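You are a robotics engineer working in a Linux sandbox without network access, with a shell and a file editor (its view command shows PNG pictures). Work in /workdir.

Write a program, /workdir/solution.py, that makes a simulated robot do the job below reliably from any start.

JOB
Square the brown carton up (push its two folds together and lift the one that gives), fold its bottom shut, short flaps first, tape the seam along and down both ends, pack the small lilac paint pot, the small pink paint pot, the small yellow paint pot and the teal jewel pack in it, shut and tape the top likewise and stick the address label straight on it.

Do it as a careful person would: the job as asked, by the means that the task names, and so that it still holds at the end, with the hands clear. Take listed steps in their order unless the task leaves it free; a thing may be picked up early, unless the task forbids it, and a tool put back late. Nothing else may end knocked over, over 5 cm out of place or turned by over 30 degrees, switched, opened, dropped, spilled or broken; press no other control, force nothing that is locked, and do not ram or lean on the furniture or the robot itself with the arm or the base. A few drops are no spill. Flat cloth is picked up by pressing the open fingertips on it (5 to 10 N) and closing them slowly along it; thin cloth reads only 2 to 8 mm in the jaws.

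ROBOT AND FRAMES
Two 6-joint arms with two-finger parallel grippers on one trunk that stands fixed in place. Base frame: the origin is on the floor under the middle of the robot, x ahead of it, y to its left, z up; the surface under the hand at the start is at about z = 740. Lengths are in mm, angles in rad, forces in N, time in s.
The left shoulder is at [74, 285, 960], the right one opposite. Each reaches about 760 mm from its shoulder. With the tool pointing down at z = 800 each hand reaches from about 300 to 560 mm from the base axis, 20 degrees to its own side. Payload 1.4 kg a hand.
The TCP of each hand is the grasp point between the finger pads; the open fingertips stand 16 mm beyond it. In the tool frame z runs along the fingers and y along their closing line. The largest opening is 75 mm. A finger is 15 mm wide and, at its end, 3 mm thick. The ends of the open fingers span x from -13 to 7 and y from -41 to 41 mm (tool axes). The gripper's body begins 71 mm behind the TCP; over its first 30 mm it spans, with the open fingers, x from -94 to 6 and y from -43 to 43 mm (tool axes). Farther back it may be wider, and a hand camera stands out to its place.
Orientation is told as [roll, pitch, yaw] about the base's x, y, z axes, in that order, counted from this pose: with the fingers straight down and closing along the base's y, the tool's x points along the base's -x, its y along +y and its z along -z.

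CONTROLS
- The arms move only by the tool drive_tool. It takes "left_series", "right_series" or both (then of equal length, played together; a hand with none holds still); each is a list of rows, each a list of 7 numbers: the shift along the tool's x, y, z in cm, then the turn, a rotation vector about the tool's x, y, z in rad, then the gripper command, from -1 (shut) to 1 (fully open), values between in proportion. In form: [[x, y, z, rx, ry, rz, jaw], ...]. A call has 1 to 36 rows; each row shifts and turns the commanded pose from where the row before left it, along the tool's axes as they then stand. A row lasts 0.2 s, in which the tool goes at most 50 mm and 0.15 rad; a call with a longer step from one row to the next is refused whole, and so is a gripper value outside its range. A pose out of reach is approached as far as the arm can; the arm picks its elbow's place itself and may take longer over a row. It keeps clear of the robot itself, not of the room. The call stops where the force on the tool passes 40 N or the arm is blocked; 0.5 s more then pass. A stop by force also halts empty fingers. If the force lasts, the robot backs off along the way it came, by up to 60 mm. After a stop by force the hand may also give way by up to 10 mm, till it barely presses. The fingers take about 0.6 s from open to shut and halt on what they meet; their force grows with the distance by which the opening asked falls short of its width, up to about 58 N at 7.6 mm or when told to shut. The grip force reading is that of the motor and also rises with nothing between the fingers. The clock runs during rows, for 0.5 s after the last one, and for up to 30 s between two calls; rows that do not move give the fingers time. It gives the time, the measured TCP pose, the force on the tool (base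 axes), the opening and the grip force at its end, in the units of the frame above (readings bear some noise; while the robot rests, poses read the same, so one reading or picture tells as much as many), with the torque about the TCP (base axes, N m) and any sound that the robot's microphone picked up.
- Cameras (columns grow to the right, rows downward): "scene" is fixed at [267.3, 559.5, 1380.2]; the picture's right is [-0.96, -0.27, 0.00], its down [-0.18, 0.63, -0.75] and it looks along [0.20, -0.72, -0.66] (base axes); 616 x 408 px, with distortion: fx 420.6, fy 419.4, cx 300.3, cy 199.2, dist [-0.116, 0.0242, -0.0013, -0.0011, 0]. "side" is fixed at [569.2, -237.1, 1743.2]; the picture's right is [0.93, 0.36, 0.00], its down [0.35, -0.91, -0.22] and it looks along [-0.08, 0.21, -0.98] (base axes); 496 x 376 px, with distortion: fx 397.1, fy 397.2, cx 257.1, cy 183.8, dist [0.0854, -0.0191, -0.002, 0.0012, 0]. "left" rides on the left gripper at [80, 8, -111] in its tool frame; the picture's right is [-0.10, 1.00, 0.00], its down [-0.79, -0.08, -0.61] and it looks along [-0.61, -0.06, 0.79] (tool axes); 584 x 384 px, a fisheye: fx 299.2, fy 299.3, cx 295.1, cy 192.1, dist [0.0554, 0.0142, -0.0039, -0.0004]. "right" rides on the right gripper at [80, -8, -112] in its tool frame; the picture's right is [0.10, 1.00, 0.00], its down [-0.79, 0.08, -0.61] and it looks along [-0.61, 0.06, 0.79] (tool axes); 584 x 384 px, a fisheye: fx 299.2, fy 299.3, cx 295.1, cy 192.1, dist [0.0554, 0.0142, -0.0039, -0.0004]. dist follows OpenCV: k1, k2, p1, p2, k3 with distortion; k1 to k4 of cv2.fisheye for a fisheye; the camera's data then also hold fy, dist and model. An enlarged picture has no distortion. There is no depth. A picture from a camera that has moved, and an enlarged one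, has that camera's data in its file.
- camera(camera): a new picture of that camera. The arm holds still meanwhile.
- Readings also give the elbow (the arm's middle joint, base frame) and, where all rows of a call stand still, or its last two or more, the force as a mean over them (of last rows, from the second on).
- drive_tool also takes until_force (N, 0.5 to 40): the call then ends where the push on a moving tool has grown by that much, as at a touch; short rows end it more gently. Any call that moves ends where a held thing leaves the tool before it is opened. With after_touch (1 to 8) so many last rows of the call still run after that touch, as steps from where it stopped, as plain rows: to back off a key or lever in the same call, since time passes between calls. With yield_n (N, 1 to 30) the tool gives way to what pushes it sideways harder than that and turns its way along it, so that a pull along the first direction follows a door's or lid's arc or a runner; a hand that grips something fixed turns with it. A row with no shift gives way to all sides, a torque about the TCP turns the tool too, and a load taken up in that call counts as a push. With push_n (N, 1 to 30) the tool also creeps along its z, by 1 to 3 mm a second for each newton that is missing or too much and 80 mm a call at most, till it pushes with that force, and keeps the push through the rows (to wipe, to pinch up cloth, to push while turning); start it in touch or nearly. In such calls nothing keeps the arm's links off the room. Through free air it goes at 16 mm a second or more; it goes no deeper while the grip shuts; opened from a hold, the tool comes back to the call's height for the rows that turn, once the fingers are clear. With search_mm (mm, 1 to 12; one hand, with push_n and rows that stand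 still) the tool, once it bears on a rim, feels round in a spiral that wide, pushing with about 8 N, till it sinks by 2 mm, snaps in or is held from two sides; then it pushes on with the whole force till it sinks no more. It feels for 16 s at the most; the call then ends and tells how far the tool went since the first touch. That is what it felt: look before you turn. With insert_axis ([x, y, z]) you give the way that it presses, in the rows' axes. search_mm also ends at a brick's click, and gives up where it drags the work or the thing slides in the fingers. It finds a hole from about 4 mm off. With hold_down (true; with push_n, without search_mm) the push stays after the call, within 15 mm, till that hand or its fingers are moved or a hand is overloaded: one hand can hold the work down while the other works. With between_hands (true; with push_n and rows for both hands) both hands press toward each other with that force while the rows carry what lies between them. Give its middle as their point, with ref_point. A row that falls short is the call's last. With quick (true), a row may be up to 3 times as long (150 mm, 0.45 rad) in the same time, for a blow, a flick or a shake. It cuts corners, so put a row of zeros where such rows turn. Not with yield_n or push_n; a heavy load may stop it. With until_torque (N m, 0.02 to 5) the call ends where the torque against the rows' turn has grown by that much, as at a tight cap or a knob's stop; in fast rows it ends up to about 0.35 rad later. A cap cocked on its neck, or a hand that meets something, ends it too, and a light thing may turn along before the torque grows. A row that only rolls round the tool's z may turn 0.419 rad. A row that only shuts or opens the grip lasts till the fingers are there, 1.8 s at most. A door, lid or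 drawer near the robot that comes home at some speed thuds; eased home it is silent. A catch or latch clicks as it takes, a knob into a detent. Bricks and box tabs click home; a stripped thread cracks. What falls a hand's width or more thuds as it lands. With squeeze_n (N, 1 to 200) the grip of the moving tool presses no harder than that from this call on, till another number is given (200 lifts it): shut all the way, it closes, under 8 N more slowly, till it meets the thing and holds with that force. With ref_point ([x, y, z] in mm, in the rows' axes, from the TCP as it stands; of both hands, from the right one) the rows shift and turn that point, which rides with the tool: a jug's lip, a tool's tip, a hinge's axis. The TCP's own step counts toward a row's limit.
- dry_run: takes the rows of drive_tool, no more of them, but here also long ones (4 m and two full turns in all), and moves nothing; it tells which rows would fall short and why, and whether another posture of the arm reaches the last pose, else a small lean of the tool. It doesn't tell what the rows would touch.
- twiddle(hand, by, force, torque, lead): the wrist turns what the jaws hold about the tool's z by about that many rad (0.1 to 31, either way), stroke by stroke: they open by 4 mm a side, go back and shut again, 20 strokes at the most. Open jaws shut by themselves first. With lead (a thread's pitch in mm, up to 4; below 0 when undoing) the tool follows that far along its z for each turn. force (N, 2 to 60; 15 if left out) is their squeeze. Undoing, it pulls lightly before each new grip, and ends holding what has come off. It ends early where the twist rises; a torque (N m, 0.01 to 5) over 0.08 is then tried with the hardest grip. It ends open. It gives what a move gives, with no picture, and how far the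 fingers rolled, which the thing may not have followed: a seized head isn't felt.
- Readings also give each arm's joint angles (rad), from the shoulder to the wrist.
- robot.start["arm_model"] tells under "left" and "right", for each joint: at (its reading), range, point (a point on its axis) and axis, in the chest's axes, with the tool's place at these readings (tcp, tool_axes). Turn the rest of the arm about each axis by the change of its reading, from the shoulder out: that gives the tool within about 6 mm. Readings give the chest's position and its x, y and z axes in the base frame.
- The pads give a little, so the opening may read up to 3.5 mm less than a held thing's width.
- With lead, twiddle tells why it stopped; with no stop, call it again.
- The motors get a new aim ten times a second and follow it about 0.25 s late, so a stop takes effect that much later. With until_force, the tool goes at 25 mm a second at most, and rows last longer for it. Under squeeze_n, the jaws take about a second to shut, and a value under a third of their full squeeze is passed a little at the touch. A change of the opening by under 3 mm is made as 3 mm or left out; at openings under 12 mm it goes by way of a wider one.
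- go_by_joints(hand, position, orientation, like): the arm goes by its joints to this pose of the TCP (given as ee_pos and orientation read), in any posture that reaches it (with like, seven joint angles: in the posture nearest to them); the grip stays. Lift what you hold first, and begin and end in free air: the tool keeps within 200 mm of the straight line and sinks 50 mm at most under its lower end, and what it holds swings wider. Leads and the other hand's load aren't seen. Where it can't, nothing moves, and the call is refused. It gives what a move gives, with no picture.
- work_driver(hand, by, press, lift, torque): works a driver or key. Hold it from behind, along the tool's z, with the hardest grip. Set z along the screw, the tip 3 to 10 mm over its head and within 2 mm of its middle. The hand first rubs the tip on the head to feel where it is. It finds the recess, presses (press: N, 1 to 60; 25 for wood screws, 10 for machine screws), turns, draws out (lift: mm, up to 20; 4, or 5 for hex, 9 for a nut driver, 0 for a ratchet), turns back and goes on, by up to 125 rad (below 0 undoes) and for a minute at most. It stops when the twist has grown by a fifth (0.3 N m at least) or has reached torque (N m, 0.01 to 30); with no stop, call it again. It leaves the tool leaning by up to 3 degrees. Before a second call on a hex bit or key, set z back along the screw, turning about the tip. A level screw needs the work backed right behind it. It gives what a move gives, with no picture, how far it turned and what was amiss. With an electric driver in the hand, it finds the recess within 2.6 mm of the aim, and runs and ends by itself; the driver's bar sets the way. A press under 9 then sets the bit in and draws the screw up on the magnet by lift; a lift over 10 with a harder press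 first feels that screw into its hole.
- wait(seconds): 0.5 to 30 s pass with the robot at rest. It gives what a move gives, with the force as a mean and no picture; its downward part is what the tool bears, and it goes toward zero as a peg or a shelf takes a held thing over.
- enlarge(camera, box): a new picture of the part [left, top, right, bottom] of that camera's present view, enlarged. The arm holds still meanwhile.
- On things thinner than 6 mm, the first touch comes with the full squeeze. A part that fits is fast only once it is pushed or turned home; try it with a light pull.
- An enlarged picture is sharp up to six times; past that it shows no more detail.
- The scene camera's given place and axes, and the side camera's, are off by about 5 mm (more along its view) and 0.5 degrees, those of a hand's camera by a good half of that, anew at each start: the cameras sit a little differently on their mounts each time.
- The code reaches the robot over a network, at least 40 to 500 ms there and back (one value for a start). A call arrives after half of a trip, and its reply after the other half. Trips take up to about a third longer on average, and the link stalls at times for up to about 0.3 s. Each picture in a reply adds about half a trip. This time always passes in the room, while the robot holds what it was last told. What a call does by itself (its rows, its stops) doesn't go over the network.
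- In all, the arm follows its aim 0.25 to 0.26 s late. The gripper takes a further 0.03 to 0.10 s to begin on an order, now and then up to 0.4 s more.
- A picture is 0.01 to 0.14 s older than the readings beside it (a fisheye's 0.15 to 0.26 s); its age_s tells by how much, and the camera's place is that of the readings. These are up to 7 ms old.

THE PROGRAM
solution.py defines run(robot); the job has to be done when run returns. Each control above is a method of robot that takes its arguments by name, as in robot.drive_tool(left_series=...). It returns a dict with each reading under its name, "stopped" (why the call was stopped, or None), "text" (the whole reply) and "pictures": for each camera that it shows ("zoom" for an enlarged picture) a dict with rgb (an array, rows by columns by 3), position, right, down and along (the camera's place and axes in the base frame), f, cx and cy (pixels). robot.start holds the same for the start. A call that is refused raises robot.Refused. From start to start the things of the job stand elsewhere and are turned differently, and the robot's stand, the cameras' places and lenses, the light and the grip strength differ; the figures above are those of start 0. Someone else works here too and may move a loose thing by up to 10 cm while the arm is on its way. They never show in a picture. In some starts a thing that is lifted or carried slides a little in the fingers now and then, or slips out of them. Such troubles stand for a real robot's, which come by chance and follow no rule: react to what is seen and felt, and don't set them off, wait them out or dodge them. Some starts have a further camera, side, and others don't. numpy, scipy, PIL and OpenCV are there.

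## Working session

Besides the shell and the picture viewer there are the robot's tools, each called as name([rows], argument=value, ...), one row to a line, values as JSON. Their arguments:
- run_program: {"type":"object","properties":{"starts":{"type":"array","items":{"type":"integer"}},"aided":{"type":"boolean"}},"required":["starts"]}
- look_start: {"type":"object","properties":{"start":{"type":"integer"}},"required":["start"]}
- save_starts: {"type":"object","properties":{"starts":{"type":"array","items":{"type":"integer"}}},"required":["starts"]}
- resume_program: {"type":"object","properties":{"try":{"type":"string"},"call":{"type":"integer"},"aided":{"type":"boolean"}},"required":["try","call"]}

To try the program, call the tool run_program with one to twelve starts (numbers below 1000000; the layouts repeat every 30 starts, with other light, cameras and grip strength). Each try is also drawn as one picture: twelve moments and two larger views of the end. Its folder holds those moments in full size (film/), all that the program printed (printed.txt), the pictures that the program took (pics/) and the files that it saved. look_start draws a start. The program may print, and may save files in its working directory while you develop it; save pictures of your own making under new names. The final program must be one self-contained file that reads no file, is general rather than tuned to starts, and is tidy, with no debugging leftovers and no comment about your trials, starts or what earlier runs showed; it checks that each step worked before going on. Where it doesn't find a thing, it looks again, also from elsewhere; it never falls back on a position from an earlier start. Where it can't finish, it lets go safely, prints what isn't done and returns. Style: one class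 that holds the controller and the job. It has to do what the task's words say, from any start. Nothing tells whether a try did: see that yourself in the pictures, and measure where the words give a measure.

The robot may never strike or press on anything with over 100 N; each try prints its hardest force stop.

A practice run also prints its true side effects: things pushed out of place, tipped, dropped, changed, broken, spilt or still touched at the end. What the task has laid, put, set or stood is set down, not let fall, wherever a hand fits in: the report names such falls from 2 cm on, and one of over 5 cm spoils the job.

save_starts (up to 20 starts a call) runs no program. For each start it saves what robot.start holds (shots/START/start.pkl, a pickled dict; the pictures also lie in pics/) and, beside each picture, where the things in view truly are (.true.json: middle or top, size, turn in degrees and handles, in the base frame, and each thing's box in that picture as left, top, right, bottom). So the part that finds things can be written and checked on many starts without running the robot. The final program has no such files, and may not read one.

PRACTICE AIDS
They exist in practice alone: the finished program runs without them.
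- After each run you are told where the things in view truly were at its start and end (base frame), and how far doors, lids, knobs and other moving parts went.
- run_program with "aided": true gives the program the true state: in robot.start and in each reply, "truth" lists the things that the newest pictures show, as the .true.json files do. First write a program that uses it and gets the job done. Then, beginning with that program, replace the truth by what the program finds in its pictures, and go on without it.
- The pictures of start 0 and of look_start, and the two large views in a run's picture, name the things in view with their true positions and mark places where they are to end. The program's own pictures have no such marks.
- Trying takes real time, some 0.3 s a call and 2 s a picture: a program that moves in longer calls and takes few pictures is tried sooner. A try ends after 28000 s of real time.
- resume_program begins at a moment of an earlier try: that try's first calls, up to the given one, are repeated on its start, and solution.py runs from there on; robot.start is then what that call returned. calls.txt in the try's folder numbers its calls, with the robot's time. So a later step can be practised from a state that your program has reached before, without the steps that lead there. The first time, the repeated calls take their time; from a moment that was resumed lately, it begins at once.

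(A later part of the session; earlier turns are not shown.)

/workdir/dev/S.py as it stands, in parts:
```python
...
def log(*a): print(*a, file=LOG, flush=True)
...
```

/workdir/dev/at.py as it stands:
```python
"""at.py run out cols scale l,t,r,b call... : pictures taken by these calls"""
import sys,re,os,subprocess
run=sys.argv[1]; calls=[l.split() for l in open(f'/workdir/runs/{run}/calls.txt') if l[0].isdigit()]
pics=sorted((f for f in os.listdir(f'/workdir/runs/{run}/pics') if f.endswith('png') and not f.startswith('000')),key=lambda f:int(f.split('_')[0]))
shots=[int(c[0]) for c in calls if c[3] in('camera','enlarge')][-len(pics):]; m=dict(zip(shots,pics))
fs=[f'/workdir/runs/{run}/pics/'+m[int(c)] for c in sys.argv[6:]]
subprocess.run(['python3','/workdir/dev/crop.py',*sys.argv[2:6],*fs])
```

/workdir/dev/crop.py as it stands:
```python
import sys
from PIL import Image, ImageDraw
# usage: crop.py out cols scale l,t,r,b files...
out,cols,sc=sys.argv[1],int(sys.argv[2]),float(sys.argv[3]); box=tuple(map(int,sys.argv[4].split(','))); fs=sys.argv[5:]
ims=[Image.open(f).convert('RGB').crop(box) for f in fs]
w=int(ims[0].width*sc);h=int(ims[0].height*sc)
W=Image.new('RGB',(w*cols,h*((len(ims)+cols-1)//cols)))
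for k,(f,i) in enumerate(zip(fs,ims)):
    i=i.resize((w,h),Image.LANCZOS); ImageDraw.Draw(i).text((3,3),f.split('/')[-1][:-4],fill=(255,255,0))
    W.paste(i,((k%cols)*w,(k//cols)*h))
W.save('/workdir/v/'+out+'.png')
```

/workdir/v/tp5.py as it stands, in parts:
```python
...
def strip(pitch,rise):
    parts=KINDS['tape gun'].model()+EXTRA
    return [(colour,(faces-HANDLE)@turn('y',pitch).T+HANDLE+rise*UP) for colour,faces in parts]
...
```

```bash
cd /workdir; grep -n -A45 '^#236   leg 2' runs/100_start40/log.txt | sed 's/\. / /g; s/\.\]/]/g; s/\[ */[/g; s/  */ /g; s/\.0\b//g' | cut -c1-150; python3 dev/at.py 100_start40 a 3 1 0,0,616,408 58 60 99 237 2>&1 | tail -1
```

```text
163:#236 leg 2 l err [6 0 2] F [-6 5 2] w0 r err [3 -1 1] F [3 -5 2] w0 
164-#237 T: bw=84 lw=95 rw=95 ([531, 85, 911], -70) 90
165-#238 leg 3 l err [1 1 -2] F [4 5 -0] w0 r err [1 -0 2] F [4 -4 -2] w0 
166-#239 T: bw=84 lw=95 rw=95 ([401, -4, 911], -90) 90
167-#240 leg 4 l err [-6 3 -7] F [-0 -1 -3] w0 r err [0 1 -2] F [3 1 -3] w0 
168-#241 T: bw=85 lw=94 rw=94 ([401, -3, 911], -90) 90
169-#245 saw carton (403 0 90°) [917 86 1 -3 0 -2] m0.67 err [1.9 3.1] -0.4°
170-#245 T: bw=85 lw=94 rw=94 ([401, -3, 911], -90) 90
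171-#245 t456 >>> choose_station carton (400 1 90°) 0 100
172- station (403 0 90°) stay
173-#251 saw carton (404 -0 88°) [917 87 0 -5 1 -4] m0.58 err [3 2.7] -2.2°
174-#251 T: bw=85 lw=94 rw=94 ([401, -3, 911], -90) 90
175-#252 leg 1 l err [-4 -1 -6] F [-0 2 2] w0 r err [-3 1 -4] F [1 -0 2] w0 
176-#253 T: bw=85 lw=94 rw=94 ([401, -3, 911], -90) 90
177-#255 leg 2 l err [-4 -13 -3] F [-3 1 0] w0 r err [-10 9 -7] F [-4 -1 -2] w0 
178-#256 T: bb=-4 fb=-2 lb=5 rb=5 bw=141 lw=38 rw=38 ([381, 66, 911], -51) 90
179-#257 leg 3 l err [11 27 45] F [-5 12 21] w0 r err [31 -3 48] F [-4 -7 17] w0 
180-#258 T: bb=-4 fb=-5 lb=5 rb=4 bw=178 lw=2 rw=2 ([440, 107, 908], -56) 92
181-#259 leg 4 l err [3 -3 -6] F [-1 -1 -3] w0 r err [1 3 -1] F [-1 1 -3] w0 
182-#260 T: lb=3 rb=3 bw=140 lw=39 rw=39 ([381, 100, 911], -36) 90
183-!! TROUBLE shut and tape the bottom Trouble('the carton is not to be seen') [('close', 2197), ('fold_shorts', 1839), ('locate', 1232)]
184-#282 t509 > withdraw
185-#285 t519 > close bottom 50
186-#285 t519 >> fold_shorts
187-#285 t519 >>> choose_station carton (400 1 90°) 0 70
188- station (404 -0 88°) stay
189-#291 t528 >>> inspect carton
190-!! TROUBLE shut and tape the bottom Trouble('the carton is not to be seen') [('close', 2197), ('fold_shorts', 1828), ('approach', 1371), ('inspect
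191-#315 t562 > withdraw
192-#318 t571 > close bottom 50
193-#318 t571 >> fold_shorts
194-#318 t571 >>> choose_station carton (400 1 90°) 0 70
195- station (404 -0 88°) stay
196-#324 t580 >>> inspect carton
197-!! TROUBLE shut and tape the bottom Trouble('the carton is not to be seen') [('close', 2197), ('fold_shorts', 1828), ('approach', 1371), ('inspect
198-#348 t614 > withdraw
199-#351 t624 > withdraw
```

View /workdir/v/a.png

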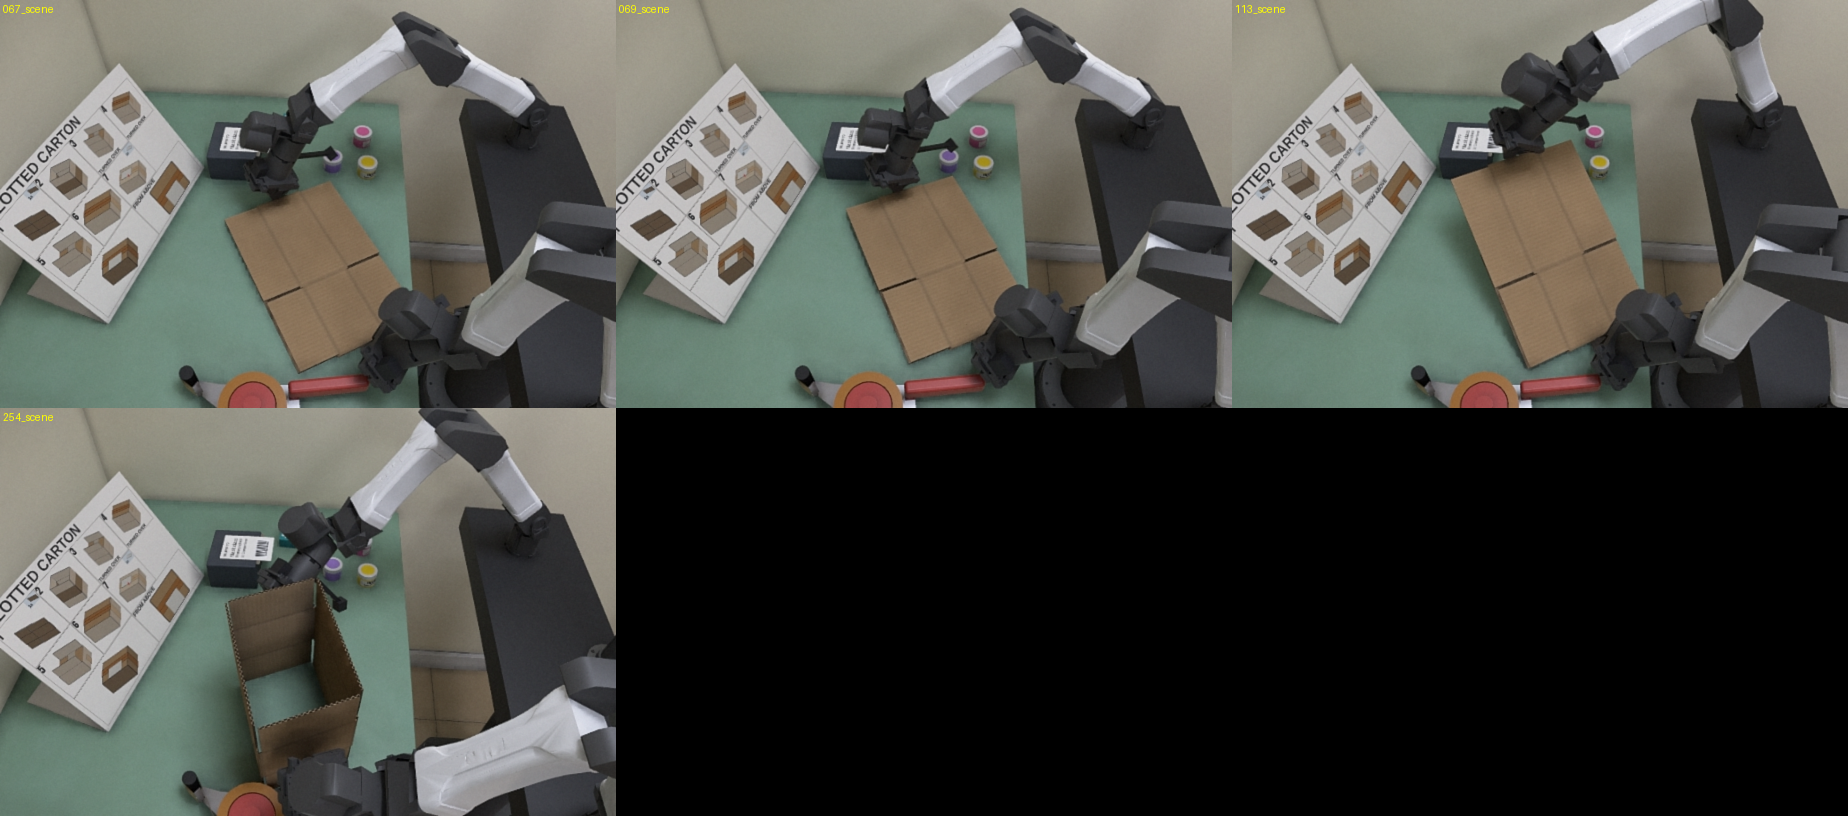

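```bash
cd /workdir; cat > dev/sh.py <<'E'
import sys,re,glob
for f in sorted(sum([glob.glob(f'/workdir/runs/{a}*/log.txt') for a in sys.argv[1:]],[])):
    L=open(f).read().split('\n'); out=[]
    for i,l in enumerate(L):
        if 'saved fold_shorts' in l or 'TROUBLE' in l and 'fold_shorts' in l:
            j=max(k for k in range(i) if 'leg 1 ' in L[k])
            seg=[x for x in L[j:i] if ' T: ' in x or 'leg 2' in x][:4]
            out.append(' | '.join(re.sub(r' +',' ',re.sub(r'\(\[.*| F \[[^\]]*\] w0|#\d+|T:|leg 2|err|\.','',x)).strip() for x in seg))
    print(f.split('/')[3]); [print('    ',o) for o in out[:2]]
E
python3 dev/sh.py 100_
```

```text
100_start20
     bw=84 lw=95 rw=95 | l [ 2 -9 6] r [2 6 7] | lb=39 rb=38 | lb=166 rb=162 ft=2
     lb=89 rb=89 | l [ 7 -7 8] r [5 6 6] | lb=89 rb=89 lt=37 rt=37 | bb=90 fb=90 lb=89 rb=89 lt=163 rt=149
100_start22
     bw=99 lw=80 rw=80 | l [ 9 -7 10] r [ 9 6 10] | bb=-3 fb=-2 lb=34 rb=35 bw=98 lw=81 rw=81 | lb=166 rb=162
     lb=89 rb=89 | l [ 7 -5 5] r [10 5 8] | lb=89 rb=89 lt=35 rt=36 | bb=90 fb=90 lb=89 rb=89 lt=167 rt=157
100_start23
      | l [ 4 -9 9] r [4 5 9] | lb=36 rb=37 bw=94 lw=85 rw=85 | lb=165 rb=161
     lb=89 rb=89 | l [ 7 -6 7] r [12 4 10] F [-2 -4 2] w1 | lb=89 rb=89 lt=36 rt=34 | bb=90 fb=90 lb=89 rb=89 lt=149 rt=158
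100_start25
     bw=84 lw=95 rw=95 | l [ 6 -9 8] r [7 8 9] | lb=39 rb=37 | lb=164 rb=162
     lb=89 rb=89 | l [10 -6 6] r [10 6 8] | lb=89 rb=89 lt=37 rt=37 | bb=90 fb=90 lb=89 rb=89 lt=168 rt=158
100_start27
      | l [ 5 -5 2] r [ 2 10 -2] | lb=44 rb=40 | lb=159 rb=167 bw=93 lw=86 rw=86
     lb=89 rb=89 | l [ 7 -4 7] r [ 5 11 2] | lb=89 rb=89 lt=39 rt=39 | bb=89 fb=90 lb=89 rb=89 lt=159 rt=166
100_start28
      | l [ 4 -9 9] r [6 6 7] | lb=36 rb=38 bw=93 lw=86 rw=86 | lb=166 rb=162 ft=2
     lb=90 rb=89 | l [10 -2 6] r [8 6 6] | lb=90 rb=89 lt=35 rt=36 | bb=90 fb=90 lb=90 rb=89 lt=165 rt=149
100_start29
     bw=95 lw=84 rw=84 | l [11 -7 8] r [1 3 2] | lb=41 rb=35 bw=93 lw=86 rw=86 | lb=157 rb=167 ft=2 bw=93 lw=86 rw=86
100_start39
      | l [ 4 -7 6] r [5 6 9] | lb=36 rb=38 | lb=166 rb=158
     lb=89 rb=89 | l [ 8 -3 6] r [5 6 7] | lb=89 rb=89 lt=37 rt=37 | bb=90 fb=90 lb=89 rb=89 lt=164 rt=149
100_start40
     bw=85 lw=94 rw=94 | l [ -4 -13 -3] r [-10 9 -7] | bb=-4 fb=-2 lb=5 rb=5 bw=141 lw=38 rw=38 | bb=-4 fb=-5 lb=5 rb=4 bw=178 lw=2 rw=2
     bw=85 lw=94 rw=94 | l [ -4 -13 -3] r [-10 9 -7] | bb=-4 fb=-2 lb=5 rb=5 bw=141 lw=38 rw=38 | bb=-4 fb=-5 lb=5 rb=4 bw=178 lw=2 rw=2
100_start42
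      | l [ 5 -7 6] r [ 4 10 7] | lb=38 rb=37 | lb=166 rb=164
100_start44
      | l [ 6 -13 10] r [2 8 9] | lb=39 rb=37 | lb=161 rb=167 ft=2
     lb=89 rb=89 | l [ 5 -8 7] r [7 3 6] | lb=89 rb=89 lt=36 rt=36 | bb=89 fb=90 lb=89 rb=89 lt=161 rt=160
100_start48
      | l [ 3 -8 7] r [5 6 8] | lb=36 rb=40 | lb=165 rb=160
     lb=89 rb=89 | l [ 7 -5 6] r [10 4 8] | lb=89 rb=89 lt=36 rt=37 | bb=90 fb=90 lb=89 rb=89 lt=165 rt=157
```

```bash
cd /workdir; cat src/j_tape.py
```

```text
    # ------------------------------------------------------------ the tape gun
    # It lies with its handle toward the robot, but tapes only when held with the hand turned half round.
    # So it is first swung round on the table, to a rest where the hand can take it either way.

    @staticmethod
    def gripping(hand, azimuth, tilt):
        way = Way(HANDLE + vec(min(tilt, 0) * 1.5, 0, 0), aim(azimuth, tilt), 55, STILL)
        return [shifted(way, 75 * UP)], [shifted(way, 35 * UP)], [way]

    def hold_gun(self, p, R):
        """Note the left hand's pose in the frame of the gun that it holds."""
        self.gun_grip = p, R
        self.load['left'] = 4.3, (vec(-127, 33, 765) - p) @ R
        self.contact['left'] = (ROLLER - p) @ R
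        self.cargo['left'] = gun_cargo(p, R)

    def holds_gun(self):
        """Whether the left hand still has it; if not, the hand makes way and the gun is looked for."""
        if 18 < self.width('left') < 27:
            return True
        self.drop_gun(self.gun_under_hand())
        self.inspect('tape gun', ['left'])
        return False

    def gun_under_hand(self):
        (p, R), (grip, axes) = self.pose('left'), self.gun_grip
        yaw = bearing(R @ axes[0])
        return Place((p - turn('z', yaw) @ grip) * (1, 1, 0), yaw)

    def drop_gun(self, place):
        self.load['left'], self.cargo['left'], self.contact['left'] = None, None, 10 * UP
        self.gun_grip = GUN_GRIP
        self.move(left=Way(force=STILL), hold=1)
        self.grip('left', 55)
        self.note('tape gun', place)
        self.move(left=shifted(self.goal['left'], 75 * UP), step=15)

    def grasp_gun(self, recipe, styles):
        """Take the gun by its handle and lift it a little; False if it does not come."""
        plan = self.approach('tape gun', {'left': (recipe, styles)})
        self.follow(plan, 1, step=15)
        self.settle('left')
        self.follow(plan, 2, step=6)
        self.settle('left', tries=1)
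        self.grip('left', 0, squeeze_n=200)
        place, (p, R) = self.forget('tape gun'), self.pose('left')
        G, planned = turn('z', place.yaw), plan['left'][2][0]
        self.hold_gun(((p - place.at) @ G) * (1, 0, 1) + HANDLE * (0, 1, 0), G.T @ planned.R)
        if 18 < self.width('left') < 27:
            self.move(left=shifted(self.goal['left'], 22 * UP), step=6, hold=2)
        return self.holds_gun()

    def lay_gun(self, place):
        grip, axes = self.gun_grip
        way = carried(place, [Way(vec(*grip[:2], max(grip[2], GUN_GRIP[0][2])), axes, 0, STILL)])[0]
        if norm(self.goal['left'].p - way.p) > 30:
            self.travel(left=shifted(way, 60 * UP))
        if self.holds_gun():
            self.move(left=shifted(way, 22 * UP), step=8)
            self.settle('left', tries=1)
            self.move(left=shifted(way, 2 * UP), step=6)
            self.relieve('left')
            self.drop_gun(place)

    def swing_gun(self, station):
        def carrying(hand, *style):
            legs = self.gripping(hand, *style)
            return (*legs, towed(legs[2][0], self.places['tape gun'], station))

        start = self.places['tape gun']
        if self.grasp_gun(carrying, [(0, tilt) for tilt in GUN_TILTS]):
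            way = Way(self.gun_grip[0] + 22 * UP, self.gun_grip[1], 0, STILL)
            ways = carried(start, towed(way, start, station))
            for part in (ways[1:3], ways[3:]):
                self.move(left=part, step=14, swing=.07)
                if not self.holds_gun():
                    return
            self.lay_gun(station)
            self.locate('tape gun', ['left'])

    def fetch_gun(self):
        """Take the gun with the hand turned half round."""
        either = [{'left': (self.gripping, styles)} for styles in ([(180, 6)], [(0, tilt) for tilt in GUN_TILTS])]
        feet = vec([(-230, 33, 0), (-105, 90, 0), (-105, 20, 0), (-45, 20, 0)])
        yaw = 70 + self.table.yaw / 3
        ideal = Place(vec(310, 290 + self.table.yaw, 0) - turn('z', yaw) @ HANDLE * (1, 1, 0), yaw)
        for _ in range(4):
            self.position('tape gun', self.swing_gun, ideal, range(-24, 17, 8), either, feet)
            self.gun_rest = self.places['tape gun']
            if self.grasp_gun(self.gripping, [(180, 6)]):
                return
        raise Trouble('the tape gun does not come up')

    def return_gun(self):
        """Put the gun back as it lay at first."""
        for _ in range(4):
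            now = self.inspect('tape gun', ['left'])
            if norm(now.at - self.gun_home.at) < 20 and abs(now.yaw - self.gun_home.yaw) < 8:
                return
            self.swing_gun(self.gun_home)
        raise Trouble('the tape gun is not back in its place')

    def feel_gun(self):
        """Measure how the gun sits in the hand; the scene camera has the last word on where its roller is."""
        (p, R), (grip, axes) = self.pose('left'), self.gun_grip
        views = [view._replace(at=grip + axes @ R.T @ (view.at - p), R=axes @ R.T @ view.R)
                 for view in map(self.look, ('left', 'scene'))]
        place = max((fit(views, held_gun, Place(STILL, 0, (pitch, 0)), (4, .5, 3, 3), 8) for pitch in (0, -8, 8, 16, 24)),
                    key=lambda place: place.match - .004 * abs(place.shape[0]))
        place = fit(views, held_gun, place, (3, .5, 3, 3), 6)
        if place.match > .3:
            place = fit(views[1:], held_gun, place, (1, .7, 3, 3), 8)
            swung = turn('z', place.yaw) @ turn('y', place.shape[0])
            origin = place.at + turn('z', place.yaw) @ (HANDLE + place.shape[1] * UP) - swung @ HANDLE
            self.hold_gun((grip - origin) @ swung, swung.T @ axes)

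    # ------------------------------------------------------------ taping
    # The tape sticks only where the roller presses on the seam. It is heard to rip off the roll as it is laid,
    # and to snap where the strip parts.

    def roller(self, x, z, tilt, ahead=0, down=0):
        """The way that has the roller's middle at x along the seam and z above it, the gun leaning ahead by the tilt."""
        grip, axes = self.gun_grip
        G = turn('y', tilt) @ vec([0, -1, 0], [0, 0, 1], [-1, 0, 0])
        middle = vec(x, 0, self.places['carton'].shape[0] + 1.7 + z)
        return Way(middle + G @ (grip - ROLLER), G @ axes, 0, vec(ahead, 0, -down))

    def rolling(self, hand, drift=0):
        """The gun's start and its farthest poses; the drift allows for the carton's giving way to the right."""
        stops = ((-160, 75, 0), (-150, 21, 20), (-143, -50, 18), (-126, -50, 9), (-104, 12, 12), (100, 12, 46), (134, 6, 56),
                 (125, -66, 58), (132, -60, 25), (154, -60, 30), (154, 50, 30))
        cargo = gun_cargo(*self.gun_grip)
        first, *rest = (shifted(self.roller(*stop), vec(0, -drift, 0), cargo=cargo) for stop in stops)
        return [shifted(first, vec(0, 35, 0))], rest

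    def barring(self, hand, azimuth):
        """The shut right fingers lie across both long flaps: first ahead of the roller, then behind it."""
        top = self.places['carton'].shape[0] + 1.7

        def bar(x, angle, force=0, lift=0, back=0):
            R = aim(azimuth, np.interp(angle, (45, 90), (78, 86)))
            across = np.interp(angle, (45, 90), (37, 25)) / math.sin(deg(azimuth)) - back
            point = vec(x, 0, top + FLAP * math.cos(deg(angle)) + lift) + across * heading(azimuth)
            return Way(point - R @ vec(7, 0, 16), R, 0, -force * UP)

        def leave(x):
            return [bar(x, 90), bar(x, 90, lift=20), bar(x, 90, lift=45, back=90)]

        return ([bar(48, 45, lift=55)], [bar(48, 45, lift=18)], [bar(48, a, np.interp(a, (45, 90), (3, 18))) for a in (45, 58, 68, 78, 90)],
                leave(48), [bar(-30, 90, lift=45, back=90), bar(-30, 90, lift=22), bar(-30, 90, 18)], leave(-30))

    def taping(self, drift=10):
        return {'left': (self.rolling, [(drift,)]), 'right': (self.barring, [(73,), (68,), (64,), (81,)])}

    def roller_at(self):
        """Where the roller is: along the seam, to its left and above it."""
        p, R = self.pose('left')
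        return (p + R @ self.contact['left'] - self.seam.at) @ turn('z', self.seam.yaw) - (self.places['carton'].shape[0] + 1.7) * UP

    def correct_seam(self, shift):
        self.seam = self.seam._replace(at=self.seam.at + turn('z', self.seam.yaw) @ shift)

    def roll(self, *stops, lays=False, step=5, **options):
        """Take the roller through some stops, steering it toward the seam; returns whether it laid tape."""
        rips, self.stop = self.heard.count('rip'), stops[-1]
        ways = [shifted(self.roller(*stop), vec(0, self.steer, 0)) for stop in stops]
        if self.move(left=carried(self.seam, ways), step=step, **options):
            raise Trouble('the tape gun is held up')
        self.steer = np.clip(self.steer - .5 * self.roller_at()[1], -7, 7)
        laid = self.heard.count('rip') > rips
        if lays and (not laid or 'snap' in self.heard):
            raise Trouble('the tape does not stick all along')
        return laid

    def round_edge(self, stops, sense):
        """Take the roller up (1) or down (-1) round an edge of the carton, and see that it gets there."""
        self.roll(*stops, step=6, hold=2)
        x, z, tilt = stops[-1][:3]
        for more in np.arange(1, 8) * .8:
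            if (z - self.roller_at()[2]) * sense < 7:
                return
            self.roll((x, z, tilt, .5 + .7 * more * (sense < 0), -sense * more), hold=2)
        raise Trouble('the roller does not get round the edge')

    def tape_near_end(self, press):
        """Start the tape half way down the near wall, and roll it up and on to the flaps."""
        self.roll((-152, 40, 18), (-150, 21, 20), (-143, -50, 18), step=18)
        self.settle('left')
        self.heard = ''
        taken = self.roll((-131, -50, 12, 1), (-126, -50, 9, press), hold=3)
        if not self.roll((-126, -26, 13, press)) and not taken:
            raise Trouble('the tape does not take')
        self.heard = ''
        for z in range(-20, 11, 5):
            laid, at = self.roll((-126, z, min(20, 24 + z * .4), press)), self.roller_at()
            if at[2] > (-28 if laid else -11):
                break
        if at[0] < -119:
            self.correct_seam(vec(max(at[0] + 125.5, -6), 0, 0))
        self.round_edge([(-127, z, 20, 1), (-125, 14, 18, .5), (-107, 16, 14, .5)], 1)
        self.roll((-105, 12, 12, .5, 4), (-104, 12, 12, .5, 10), (-50, 12, 12, .5, 12), lays=True)

    def tape_top(self):
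        for x, tilt in ((-8, 22), (34, 36), (76, 46)):
            self.roll((x, 12, tilt, .5, 12), step=8, lays=True)

    def tape_far_end(self, press):
        """Roll the tape over the far edge and down the wall, then tip the gun back till its blade cuts."""
        for x in range(92, 130, 4):
            self.roll((x, 12, 46, .5, 9))
            if self.roller_at()[0] > 97:
                break
        self.correct_seam(UP * np.clip(self.roller_at()[2] - 11, -8, 8))
        stops = [(104, 12, 48, .5, 1.5), (118, 13, 52, .5, .5), (135, 6, 56)]
        for z in (-13, -20, -27):
            self.round_edge(stops + [(135, z, 58)], -1)
            self.settle('left')
            self.roll((125, z, 58, -press), hold=3)
            rips = self.heard.count('rip')
            if self.roller_at()[0] > 120:
                self.roll((125, z - 22, 58, -press))
                if self.roller_at()[2] < -14:
                    break
            stops = [(125, z, 58), (135, z, 58)]
        unbroken = 'snap' not in self.heard
        for z in range(-52, -81, -4):
            self.roll((125, z, 58, -press))
            if self.roller_at()[2] < -43:
                break
            unbroken = 'snap' not in self.heard
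        if not unbroken or self.roller_at()[2] > -43 or self.heard.count('rip') == rips:
            raise Trouble('the tape does not stick down the far wall')
        for force in press * vec(1, 1.2, 1.4):
            self.roll(*((x, z + 3, tilt, -force) for x, tilt in ((125, 45), (127, 35), (132, 25))), hold=2)
            if self.heard.endswith('snap'):
                return

    def lift_gun(self):
        x, z, tilt = self.stop[:3]
        out = x + np.sign(x) * 22 * (z < 0)
        stops = (x, z, tilt), (out, z, 20 if x < 0 else 30), (out, 50, 20 if x < 0 else 30)
        self.move(left=carried(self.seam, [self.roller(*stop) for stop in stops]), step=10)

    def tape_seam(self, station, aside, press):
        """One run of the gun, so far to the left of where the seam is seen."""
        self.stand_by('right')
        self.travel(hold=4, left=carried(self.places['carton'], self.rolling('left')[0])[0])
        if not self.holds_gun():
            raise Trouble('the tape gun has slipped out')
        self.feel_gun()
        plan, place = self.approach('carton', self.taping(0)), self.places['carton']
        if norm(place.at - station.at) > 30 or self.follow(plan, 1, ['right'], step=15):
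            raise Trouble('the carton does not stand right for taping')
        self.settle('right', tries=1)
        if self.follow(plan, 2, ['right'], step=7, hold=4):
            self.move(right=plan['right'][1] + plan['right'][0], step=12)
            raise Trouble('the right hand does not get the flaps down')
        self.expect(long=90)
        self.seam = self.note('carton', self.track(self.pictures_of(self.middle('carton')), 'carton') or self.places['carton'])
        bar, self.steer = self.moved_along(plan, place, self.seam)['right'], 0
        self.correct_seam(vec(0, aside, 0))
        retreat = bar[2][::-1] + bar[1] + bar[0]
        try:
            self.tape_near_end(press)
            self.move(right=bar[3], step=15)
            retreat = bar[3][-1]
            self.tape_top()
            self.move(right=bar[4], step=12, hold=1)
            retreat = bar[5]
            self.tape_far_end(press)
        finally:
            self.lift_gun()
            self.move(right=retreat, step=12)

    def tape(self):
        """Run the gun over the seam until a strip lies on it from end to end."""
        station = self.places['carton']
        for aside, press in ((0, 6.5), (-5, 6.5), (5, 7), (-10, 7), (10, 7)):
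            if self.cargo['left'] is None:
                self.set_up(28, range(-12, 19, 6), [self.taping()])
                station = self.places['carton']
                self.fetch_gun()
            try:
                return self.tape_seam(station, aside, press)
            except Trouble as trouble:
                print(f'Taping once more: {trouble}')
                self.stand_by('right')
                self.read_flaps(47, 90)
            place = self.places['carton']
            if self.cargo['left'] is not None and (norm(place.at - station.at) > 15 or self.rehearse('carton', place, [self.taping(0)])[0] < 3):
                self.lay_gun(self.gun_rest)
        raise Trouble('the tape does not stick')

    def close(self, end, later, sweep=0):
        """Fold and tape the end that is up, at a place that also suits the task that follows."""
        steps = self.fold_shorts, lambda: self.fold_longs([self.taping(), later], sweep), self.tape
        if self.closed[end] == 2:
            self.inspect('carton')
            self.read_flaps(5, 47, 90)
            self.closed[end] -= min(self.places['carton'].shape[2::2]) < 30
        for step in steps[self.closed[end]:]:
            step()
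            self.closed[end] += 1
        if self.cargo['left'] is not None:
            self.stand_by('right')
            self.lay_gun(self.gun_rest)
        if min(self.inspect('carton').shape[2::2]) < 75:
            self.closed[end] = 2
            raise Trouble('the taped flaps have come up again')
```

```bash
cd /workdir; awk '/saved fold_longs/{n++} n==1' runs/100_start28/log.txt | sed 's/\. / /g; s/\.\]/]/g; s/\[ */[/g; s/  */ /g; s/\.0\b//g' | cut -c1-130 | grep -v "^#[0-9]* T:" | sed -n '1,75p'
```

```text
== saved fold_longs at call 267 t 441.9
#267 t442 >> tape
#267 t442 >>> choose_station carton (400 19 28°) 0 70
 station (405 8 25°) stay
#267 t442 >>> fetch_gun
#267 t442 >>>> choose_station tape gun (408 464 70°) 0 70
 station (408 464 70°) 
#267 t442 >>>> swing_gun (408 464 70°)
#267 t442 >>>>> grasp_gun
#273 saw tape gun (627 293 10°) m0.78 err [-8.5 3.4] 0.4°
#274 leg 1 l err [-7 4 1] F [1 0 2] w55 
#278 leg 2 l err [-7 -0 -1] F [-0 1 5] w55 
#284 t462 >>>>> lay_gun (408 464 70°)
#293 saw tape gun (409 472 70°) m0.86 err [-8.9 4.9] 0.3°
#293 t470 >>>> choose_station tape gun (408 464 70°) 0 100
 station (408 464 70°) 
#293 t470 >>>> swing_gun (408 464 70°)
#293 t470 >>>>> grasp_gun
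#297 saw tape gun (407 473 70°) m0.86 err [-11.1 5.7] 0.4°
#298 leg 1 l err [-10 1 -1] F [1 0 1] w55 
#302 leg 2 l err [-10 -3 2] F [-1 -1 6] w55 
#308 t484 >>>>> lay_gun (408 464 70°)
#317 saw tape gun (408 474 70°) m0.81 err [-7.6 5 ] 0°
#317 t491 >>>> choose_station tape gun (408 464 70°) 0 130
 station (408 464 70°) 
#317 t491 >>>> swing_gun (408 464 70°)
#317 t491 >>>>> grasp_gun
#321 saw tape gun (405 474 70°) m0.88 err [-10 4.7] 0.2°
#322 leg 1 l err [-11 -0 -1] F [0 -1 2] w55 
#326 leg 2 l err [-9 -2 2] F [-1 -0 6] w55 
#332 t505 >>>>> lay_gun (408 464 70°)
#341 saw tape gun (407 473 71°) m0.85 err [-9.7 5.5] 0.5°
#341 t512 >>>> choose_station tape gun (408 464 70°) 0 160
 station (407 473 71°) stay
#341 t512 >>>> grasp_gun
#345 saw tape gun (402 468 71°) m0.76 err [-14.1 0.6] 0.9°
#346 leg 1 l err [-11 -0 -2] F [0 2 2] w55 
#350 leg 2 l err [-9 1 -2] F [-0 0 2] w55 
#354 t529 >>> tape_seam (405 8 25°) 0 6
#357 grip [-194.8 34.3 774.7] turned [0 14 0.1] centre err [-19.4 32.1 2.4]
#361 saw carton (404 8 26°) [917 92 45 89 50 84] m0.90
#362 leg 1 r err [-3 -1 -2] F [0 -0 2] w0 
#365 leg 2 r err [-8 2 -2] F [-2 0 20] w0 
#370 roll [-143 -50 18] at [-150 14 -65] lean 19 
#373 note: None the right forearm leant on something, up to 6 N
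#373 roll [-126 -50 9 6.5] at [-113 -2 -57] lean 5 
#374 note: None the right forearm leant on something, up to 6 N
#374 roll [-126 -26 13 6.5] at [-108 11 -54] lean 9 TRUE y -112.6 z -49 roll 49.2 seamerr 3.8 yaw 0.9
!! tape pass failed: the tape does not take
#381 t569 >>> tape_seam (405 8 25°) -5 6
#384 grip [-193.9 34.5 775.8] turned [0 12.4 0.1] centre err [-15.9 28.7 -1.1]
#388 saw carton (404 4 23°) [917 92 48 83 50 86] m0.88
#389 leg 1 r err [-3 -0 -2] F [0 -0 2] w0 
#392 leg 2 r err [-9 1 -1] F [-1 1 21] w0 
#397 roll [-143 -50 18] at [-149 12 -65] lean 19 
#400 note: None the right forearm leant on something, up to 6 N
#400 roll [-126 -50 9 6.5] at [-104 -1 -56] lean 3 
#401 note: None the right forearm leant on something, up to 5 N
#401 roll [-126 -26 13 6.5] at [-104 9 -51] lean 9 TRUE y -113.9 z -49 roll 47.5 seamerr -3.5 yaw 0.9
!! tape pass failed: the tape does not take
#408 t604 >>> tape_seam (405 8 25°) 5 7
#411 grip [-192.6 34.8 777 ] turned [0 20.3 -0.1] centre err [-16.6 34.1 1 ]
!! tape pass failed: the left hand cannot get at the carton
#414 t607 >>> lay_gun (407 473 71°)
#421 t622 >>> choose_station carton (400 19 28°) 0 70
 station (400 19 28°) 
#421 t622 >>> bring (400 19 28°)
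#427 saw carton (404 0 21°) [917 90 51 89 51 84] m0.94
#428 leg 1 l err [-1 5 -4] F [-3 3 2] w0 r err [-2 -1 1] F [1 -0 3] w0 
#431 leg 2 l err [5 2 3] F [-7 9 3] w0 r err [1 -2 -0] F [6 -7 1] w0 
#433 leg 3 l err [0 -1 2] F [3 3 -1] w0 r err [4 -1 1] F [-4 -5 0] w0 
#435 leg 4 l err [-1 1 -1] F [3 -2 -2] w0 r err [1 -0 2] F [-6 0 1] w0 
#440 saw carton (398 21 30°) [917 90 50 90 50 87] m0.91
#440 t640 >>> choose_station carton (400 19 28°) 0 100
 station (398 21 30°) stay
```

```bash
cd /workdir; for r in runs/100_start*; do echo "== ${r#runs/100_}"; grep -E ' grip \[|TRUE|pass failed' $r/log.txt | sed 's/\. / /g; s/\.\]/]/g; s/\[ */[/g; s/  */ /g; s/\.0\b//g; s/ lean.*TRUE/ T/; s/ roll \[\([-0-9]*\)[^]]*\] at \[[-0-9]* \([-0-9]*\)[^]]*\]/ @\1 y\2/; s/ roll [-0-9.]*//; s/ yaw.*//; s/ z [-0-9]*//; s/seamerr/se/; s/^#[0-9]*//; s/ turned \[[-0-9.]* \([-0-9.]*\)[^]]*\]/ t\1/; s/centre err/ce/' | awk '/grip|failed/{printf "\n"} {printf "%s;", $0}'; echo; done | grep -v '^$' | cut -c1-220
```

```text
== start20
 grip [-200 34.7 758.5] t2.8 ce [1.8 -2.5 0.6]; @-126 y1 T y 5.2 se 2.1; @-50 y-6 T y 2.8 se 2.1; @76 y-1 T y 9.4 se 1.6; @125 y-1 T y 12.1 se -0.4;
 grip [-199.6 34.9 760.2] t4.8 ce [1.1 -1.7 0.3]; @-126 y-3 T y -3.1 se 1.8; @-50 y-2 T y 2.6 se 1.9; @76 y-1 T y 5.9 se 1.9; @125 y1 T y 10.9 se 1.9;
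== start22
 grip [-199.5 33 762.2] t5.1 ce [-2.2 2.6 1.2]; @-126 y3 T y 1.2 se 4.4; @-50 y-5 T y -3 se 4.5; @76 y1 T y 2.6 se 3.5; @125 y-3 T y 2.4 se 1.3;
 grip [-198.3 33 763.6] t6.3 ce [-2.5 1.6 1.4]; @-126 y-1 T y -5.4 se 5.7; @-50 y-4 T y -2.4 se 5.7; @76 y1 T y 2.9 se 5.7; @125 y-3 T y 1.1 se 5.5;
== start23
 grip [-199.9 32.8 758.3] t5.3 ce [1.1 -0.2 2.1]; @-126 y4 T y 1 se 0.5; @-50 y-4 T y -3 se 0.9; @76 y-1 T y 0.5 se -0.4; @125 y-2 T y 2.8 se -2.2;
 grip [-200.2 30.3 759.5] t1.6 ce [-0.3 -1.6 2.9]; @-126 y0 T y -0.1 se -0.3; @-50 y-4 T y -3 se -0.3; @76 y1 T y 4.2 se -0.3; @125 y0 T y 2.5 se -0.3;
== start25
 grip [-198.5 34.1 760.6] t5.4 ce [-0.7 0.9 1.5]; @-126 y-1 T y -1.5 se 0.2; @-50 y-5 T y -3.7 se 0.5; @76 y-0 T y 3.8 se 0; @125 y-2 T y 5.1 se -1.8;
 grip [-198.6 33.6 759.7] t3.7 ce [-0.4 0.2 2 ]; @-126 y-3 T y -0.1 se 0.4; @-50 y-5 T y -2.3 se 0.4; @76 y1 T y 7.1 se 0.4; @125 y1 T y 11.5 se 0.4;
== start27
 grip [-199.2 35.2 772 ] t9.5 ce [4.7 -3.5 1 ]; @-126 y0 T y -5.2 se 1.3; @-50 y-5 T y -10.1 se 1.3; @76 y-2 T y -2.7 se 0.9; @125 y-1 T y -1 se -2.7;
 grip [-196.6 33.1 763.9] t5.6 ce [2 -1.7 2.6]; @-126 y-2 T y -0.5 se 2.3; @-50 y-3 T y 3.4 se 2.5; @76 y-1 T y 2.1 se 2.5; @125 y2 T y 7.1 se 2.3;
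== start28
 grip [-194.8 34.3 774.7] t14 ce [-19.4 32.1 2.4]; @-126 y11 T y -112.6 se 3.8;
!! tape pass failed: the tape does not take;
 grip [-193.9 34.5 775.8] t12.4 ce [-15.9 28.7 -1.1]; @-126 y9 T y -113.9 se -3.5;
!! tape pass failed: the tape does not take;
 grip [-192.6 34.8 777 ] t20.3 ce [-16.6 34.1 1 ];
!! tape pass failed: the left hand cannot get at the carton;
 grip [-201.1 33.1 755.8] t5.8 ce [-7.7 3.7 2.3]; @-126 y1 T y -12 se -2.6; @-50 y-3 T y -14.2 se -2.4; @76 y-2 T y -10.7 se -3.1;
!! tape pass failed: the tape does not stick down the far wall;
 grip [-201.5 33.3 756.2] t6.4 ce [-7.8 2.1 2.6]; @-126 y1 T y 9.4 se 17.4; @-50 y-2 T y 13.4 se 19.7; @76 y-1 T y 13.6 se 19.7; @125 y-2 T y 12.2 se 18.4;
 grip [-201 33.1 756.3] t4.4 ce [-7.9 2.8 1.9]; @-126 y0 T y 0.3 se 6.5; @-50 y-3 T y -1.1 se 6.5; @76 y-1 T y 3.1 se 6.5; @125 y-3 T y 0.3 se 6.5;
== start29
== start39
 grip [-201.4 31.7 763.8] t5.2 ce [-3 -3.2 0.4]; @-126 y0 T y 3.2 se 0.4; @-50 y-4 T y -0.2 se 0.6; @76 y-2 T y 3.7 se -0.1; @125 y0 T y 6 se -2.7;
 grip [-199.8 32 763.6] t5.3 ce [-2 -2.4 -0 ]; @-126 y-2 T y -5.3 se -0.5; @-50 y-2 T y -0.6 se -0.4; @76 y-1 T y 2.3 se -0.4; @125 y-0 T y 4.1 se -0.4;
== start40
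== start42
 grip [-199 32.8 766.7] t6.2 ce [-0.6 -5.3 -1.8]; @-126 y3 T y -1.1 se 0.5; @-50 y-3 T y -2.7 se 1.1; @76 y-2 T y 1.1 se 0.3; @125 y-1 T y 6.6 se -0.7;
== start44
 grip [-197.9 30.9 771.4] t2.6 ce [5.2 -4.3 -0.8]; @-126 y-0 T y 1.8 se -0.2; @-50 y-1 T y 1.1 se -0.2; @76 y-2 T y 2.7 se -1; @125 y-1 T y 3.5 se -2.4;
 grip [-199.7 31.5 768.4] t6.1 ce [4.6 -4.2 -1.5]; @-126 y-7 T y -6.5 se 0.2; @-50 y4 T y 5.6 se 0.2; @76 y-4 T y 1.6 se 0.2; @125 y2 T y 8.8 se -0.1;
== start48
 grip [-200.7 29.5 762 ] t6.1 ce [-4.6 -0.3 0.3]; @-126 y0 T y -1.7 se 1.8; @-50 y-3 T y -1.6 se 1.7; @76 y-1 T y -1.7 se 0.2; @125 y-2 T y 2.1 se -2.2;
 grip [-194.8 33.5 757.2] t-1.7 ce [1.2 -2.6 5.8]; @-126 y-2 T y 20.9 se 0.4;
!! tape pass failed: the tape does not take;
 grip [-200.7 31.1 759.5] t5.7 ce [-2.6 0.7 1.3]; @-126 y-0 T y -4.5 se -4; @-50 y0 T y -3.5 se -4; @76 y-2 T y -7.7 se -4; @125 y-0 T y -3.7 se -4.2;
```

```bash
cd /workdir; grep -n ' grip \[' runs/100_start48/log.txt | cut -c1-60; grep -n -B1 -A14 'def held_gun\|def gun_cargo\|^GUN_\|^HANDLE\|^ROLLER' src/b_see.py | cut -c1-170 | head -90; python3 dev/at.py 100_start28 a 2 1 0,0,616,408 356 357 410 411 2>&1 | tail -1
```

```text
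197:#308   grip [-200.7   29.5  762. ] turned [-0.   6.1  0.
535:#823   grip [-194.8   33.5  757.2] turned [ 0.1 -1.7 -0.
547:#850   grip [-200.7   31.1  759.5] turned [ 0.1  5.7 -0.
255-
256:HANDLE, ROLLER = vec(-197, 33, 765), vec(0, 0, 769)      # in the frame of the lying gun
257:GUN_GRIP = HANDLE - 5 * UP, aim(180, -1)                 # the left hand's pose on it, once it has sagged
258:GUN_TILTS = 5, 15, 25, -5, 35, -15
259-FLOOR = TABLE + 2 * BOARD + .5
260-
261-
262:def held_gun(pitch, rise):
263-    return [(colour, (faces - HANDLE) @ turn('y', pitch).T + HANDLE + rise * UP) for colour, faces in KINDS['tape gun'].model()]
264-
265-
266-def cargo_of(name, place, pose):
267-    """Points all round a thing, in the axes of the tool that holds it."""
268-    points = shell(blocks_of(name, place))
269-    return np.c_[(points[:, :3] - pose[0]) @ pose[1], points[:, 3]]
270-
271-
272:def gun_cargo(p, R):
273-    return cargo_of('tape gun', Place(STILL, 0), (p, R))
274-
275-
276-def hold_of(name, place, pose):
277-    """The middle of a thing's foot and points all round it, in the axes of the tool that holds it."""
278-    return (place.at + TABLE * UP - pose[0]) @ pose[1], cargo_of(name, place, pose)
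279-
280-
281-def table_frame(views):
282-    """The near right corner of the green table top, its yaw and its width."""
283-    green = cv2.morphologyEx((votes(views, 'green', TABLE) > .5).astype(np.uint8), cv2.MORPH_OPEN, disc(2))
284-    patches = ndimage.label(green)[0]
285-    points = MAP_LOW + MAP_STEP * np.argwhere((np.bincount(patches.ravel())[patches] > 600) & (patches > 0))
286-    if len(points) < 3000:
```

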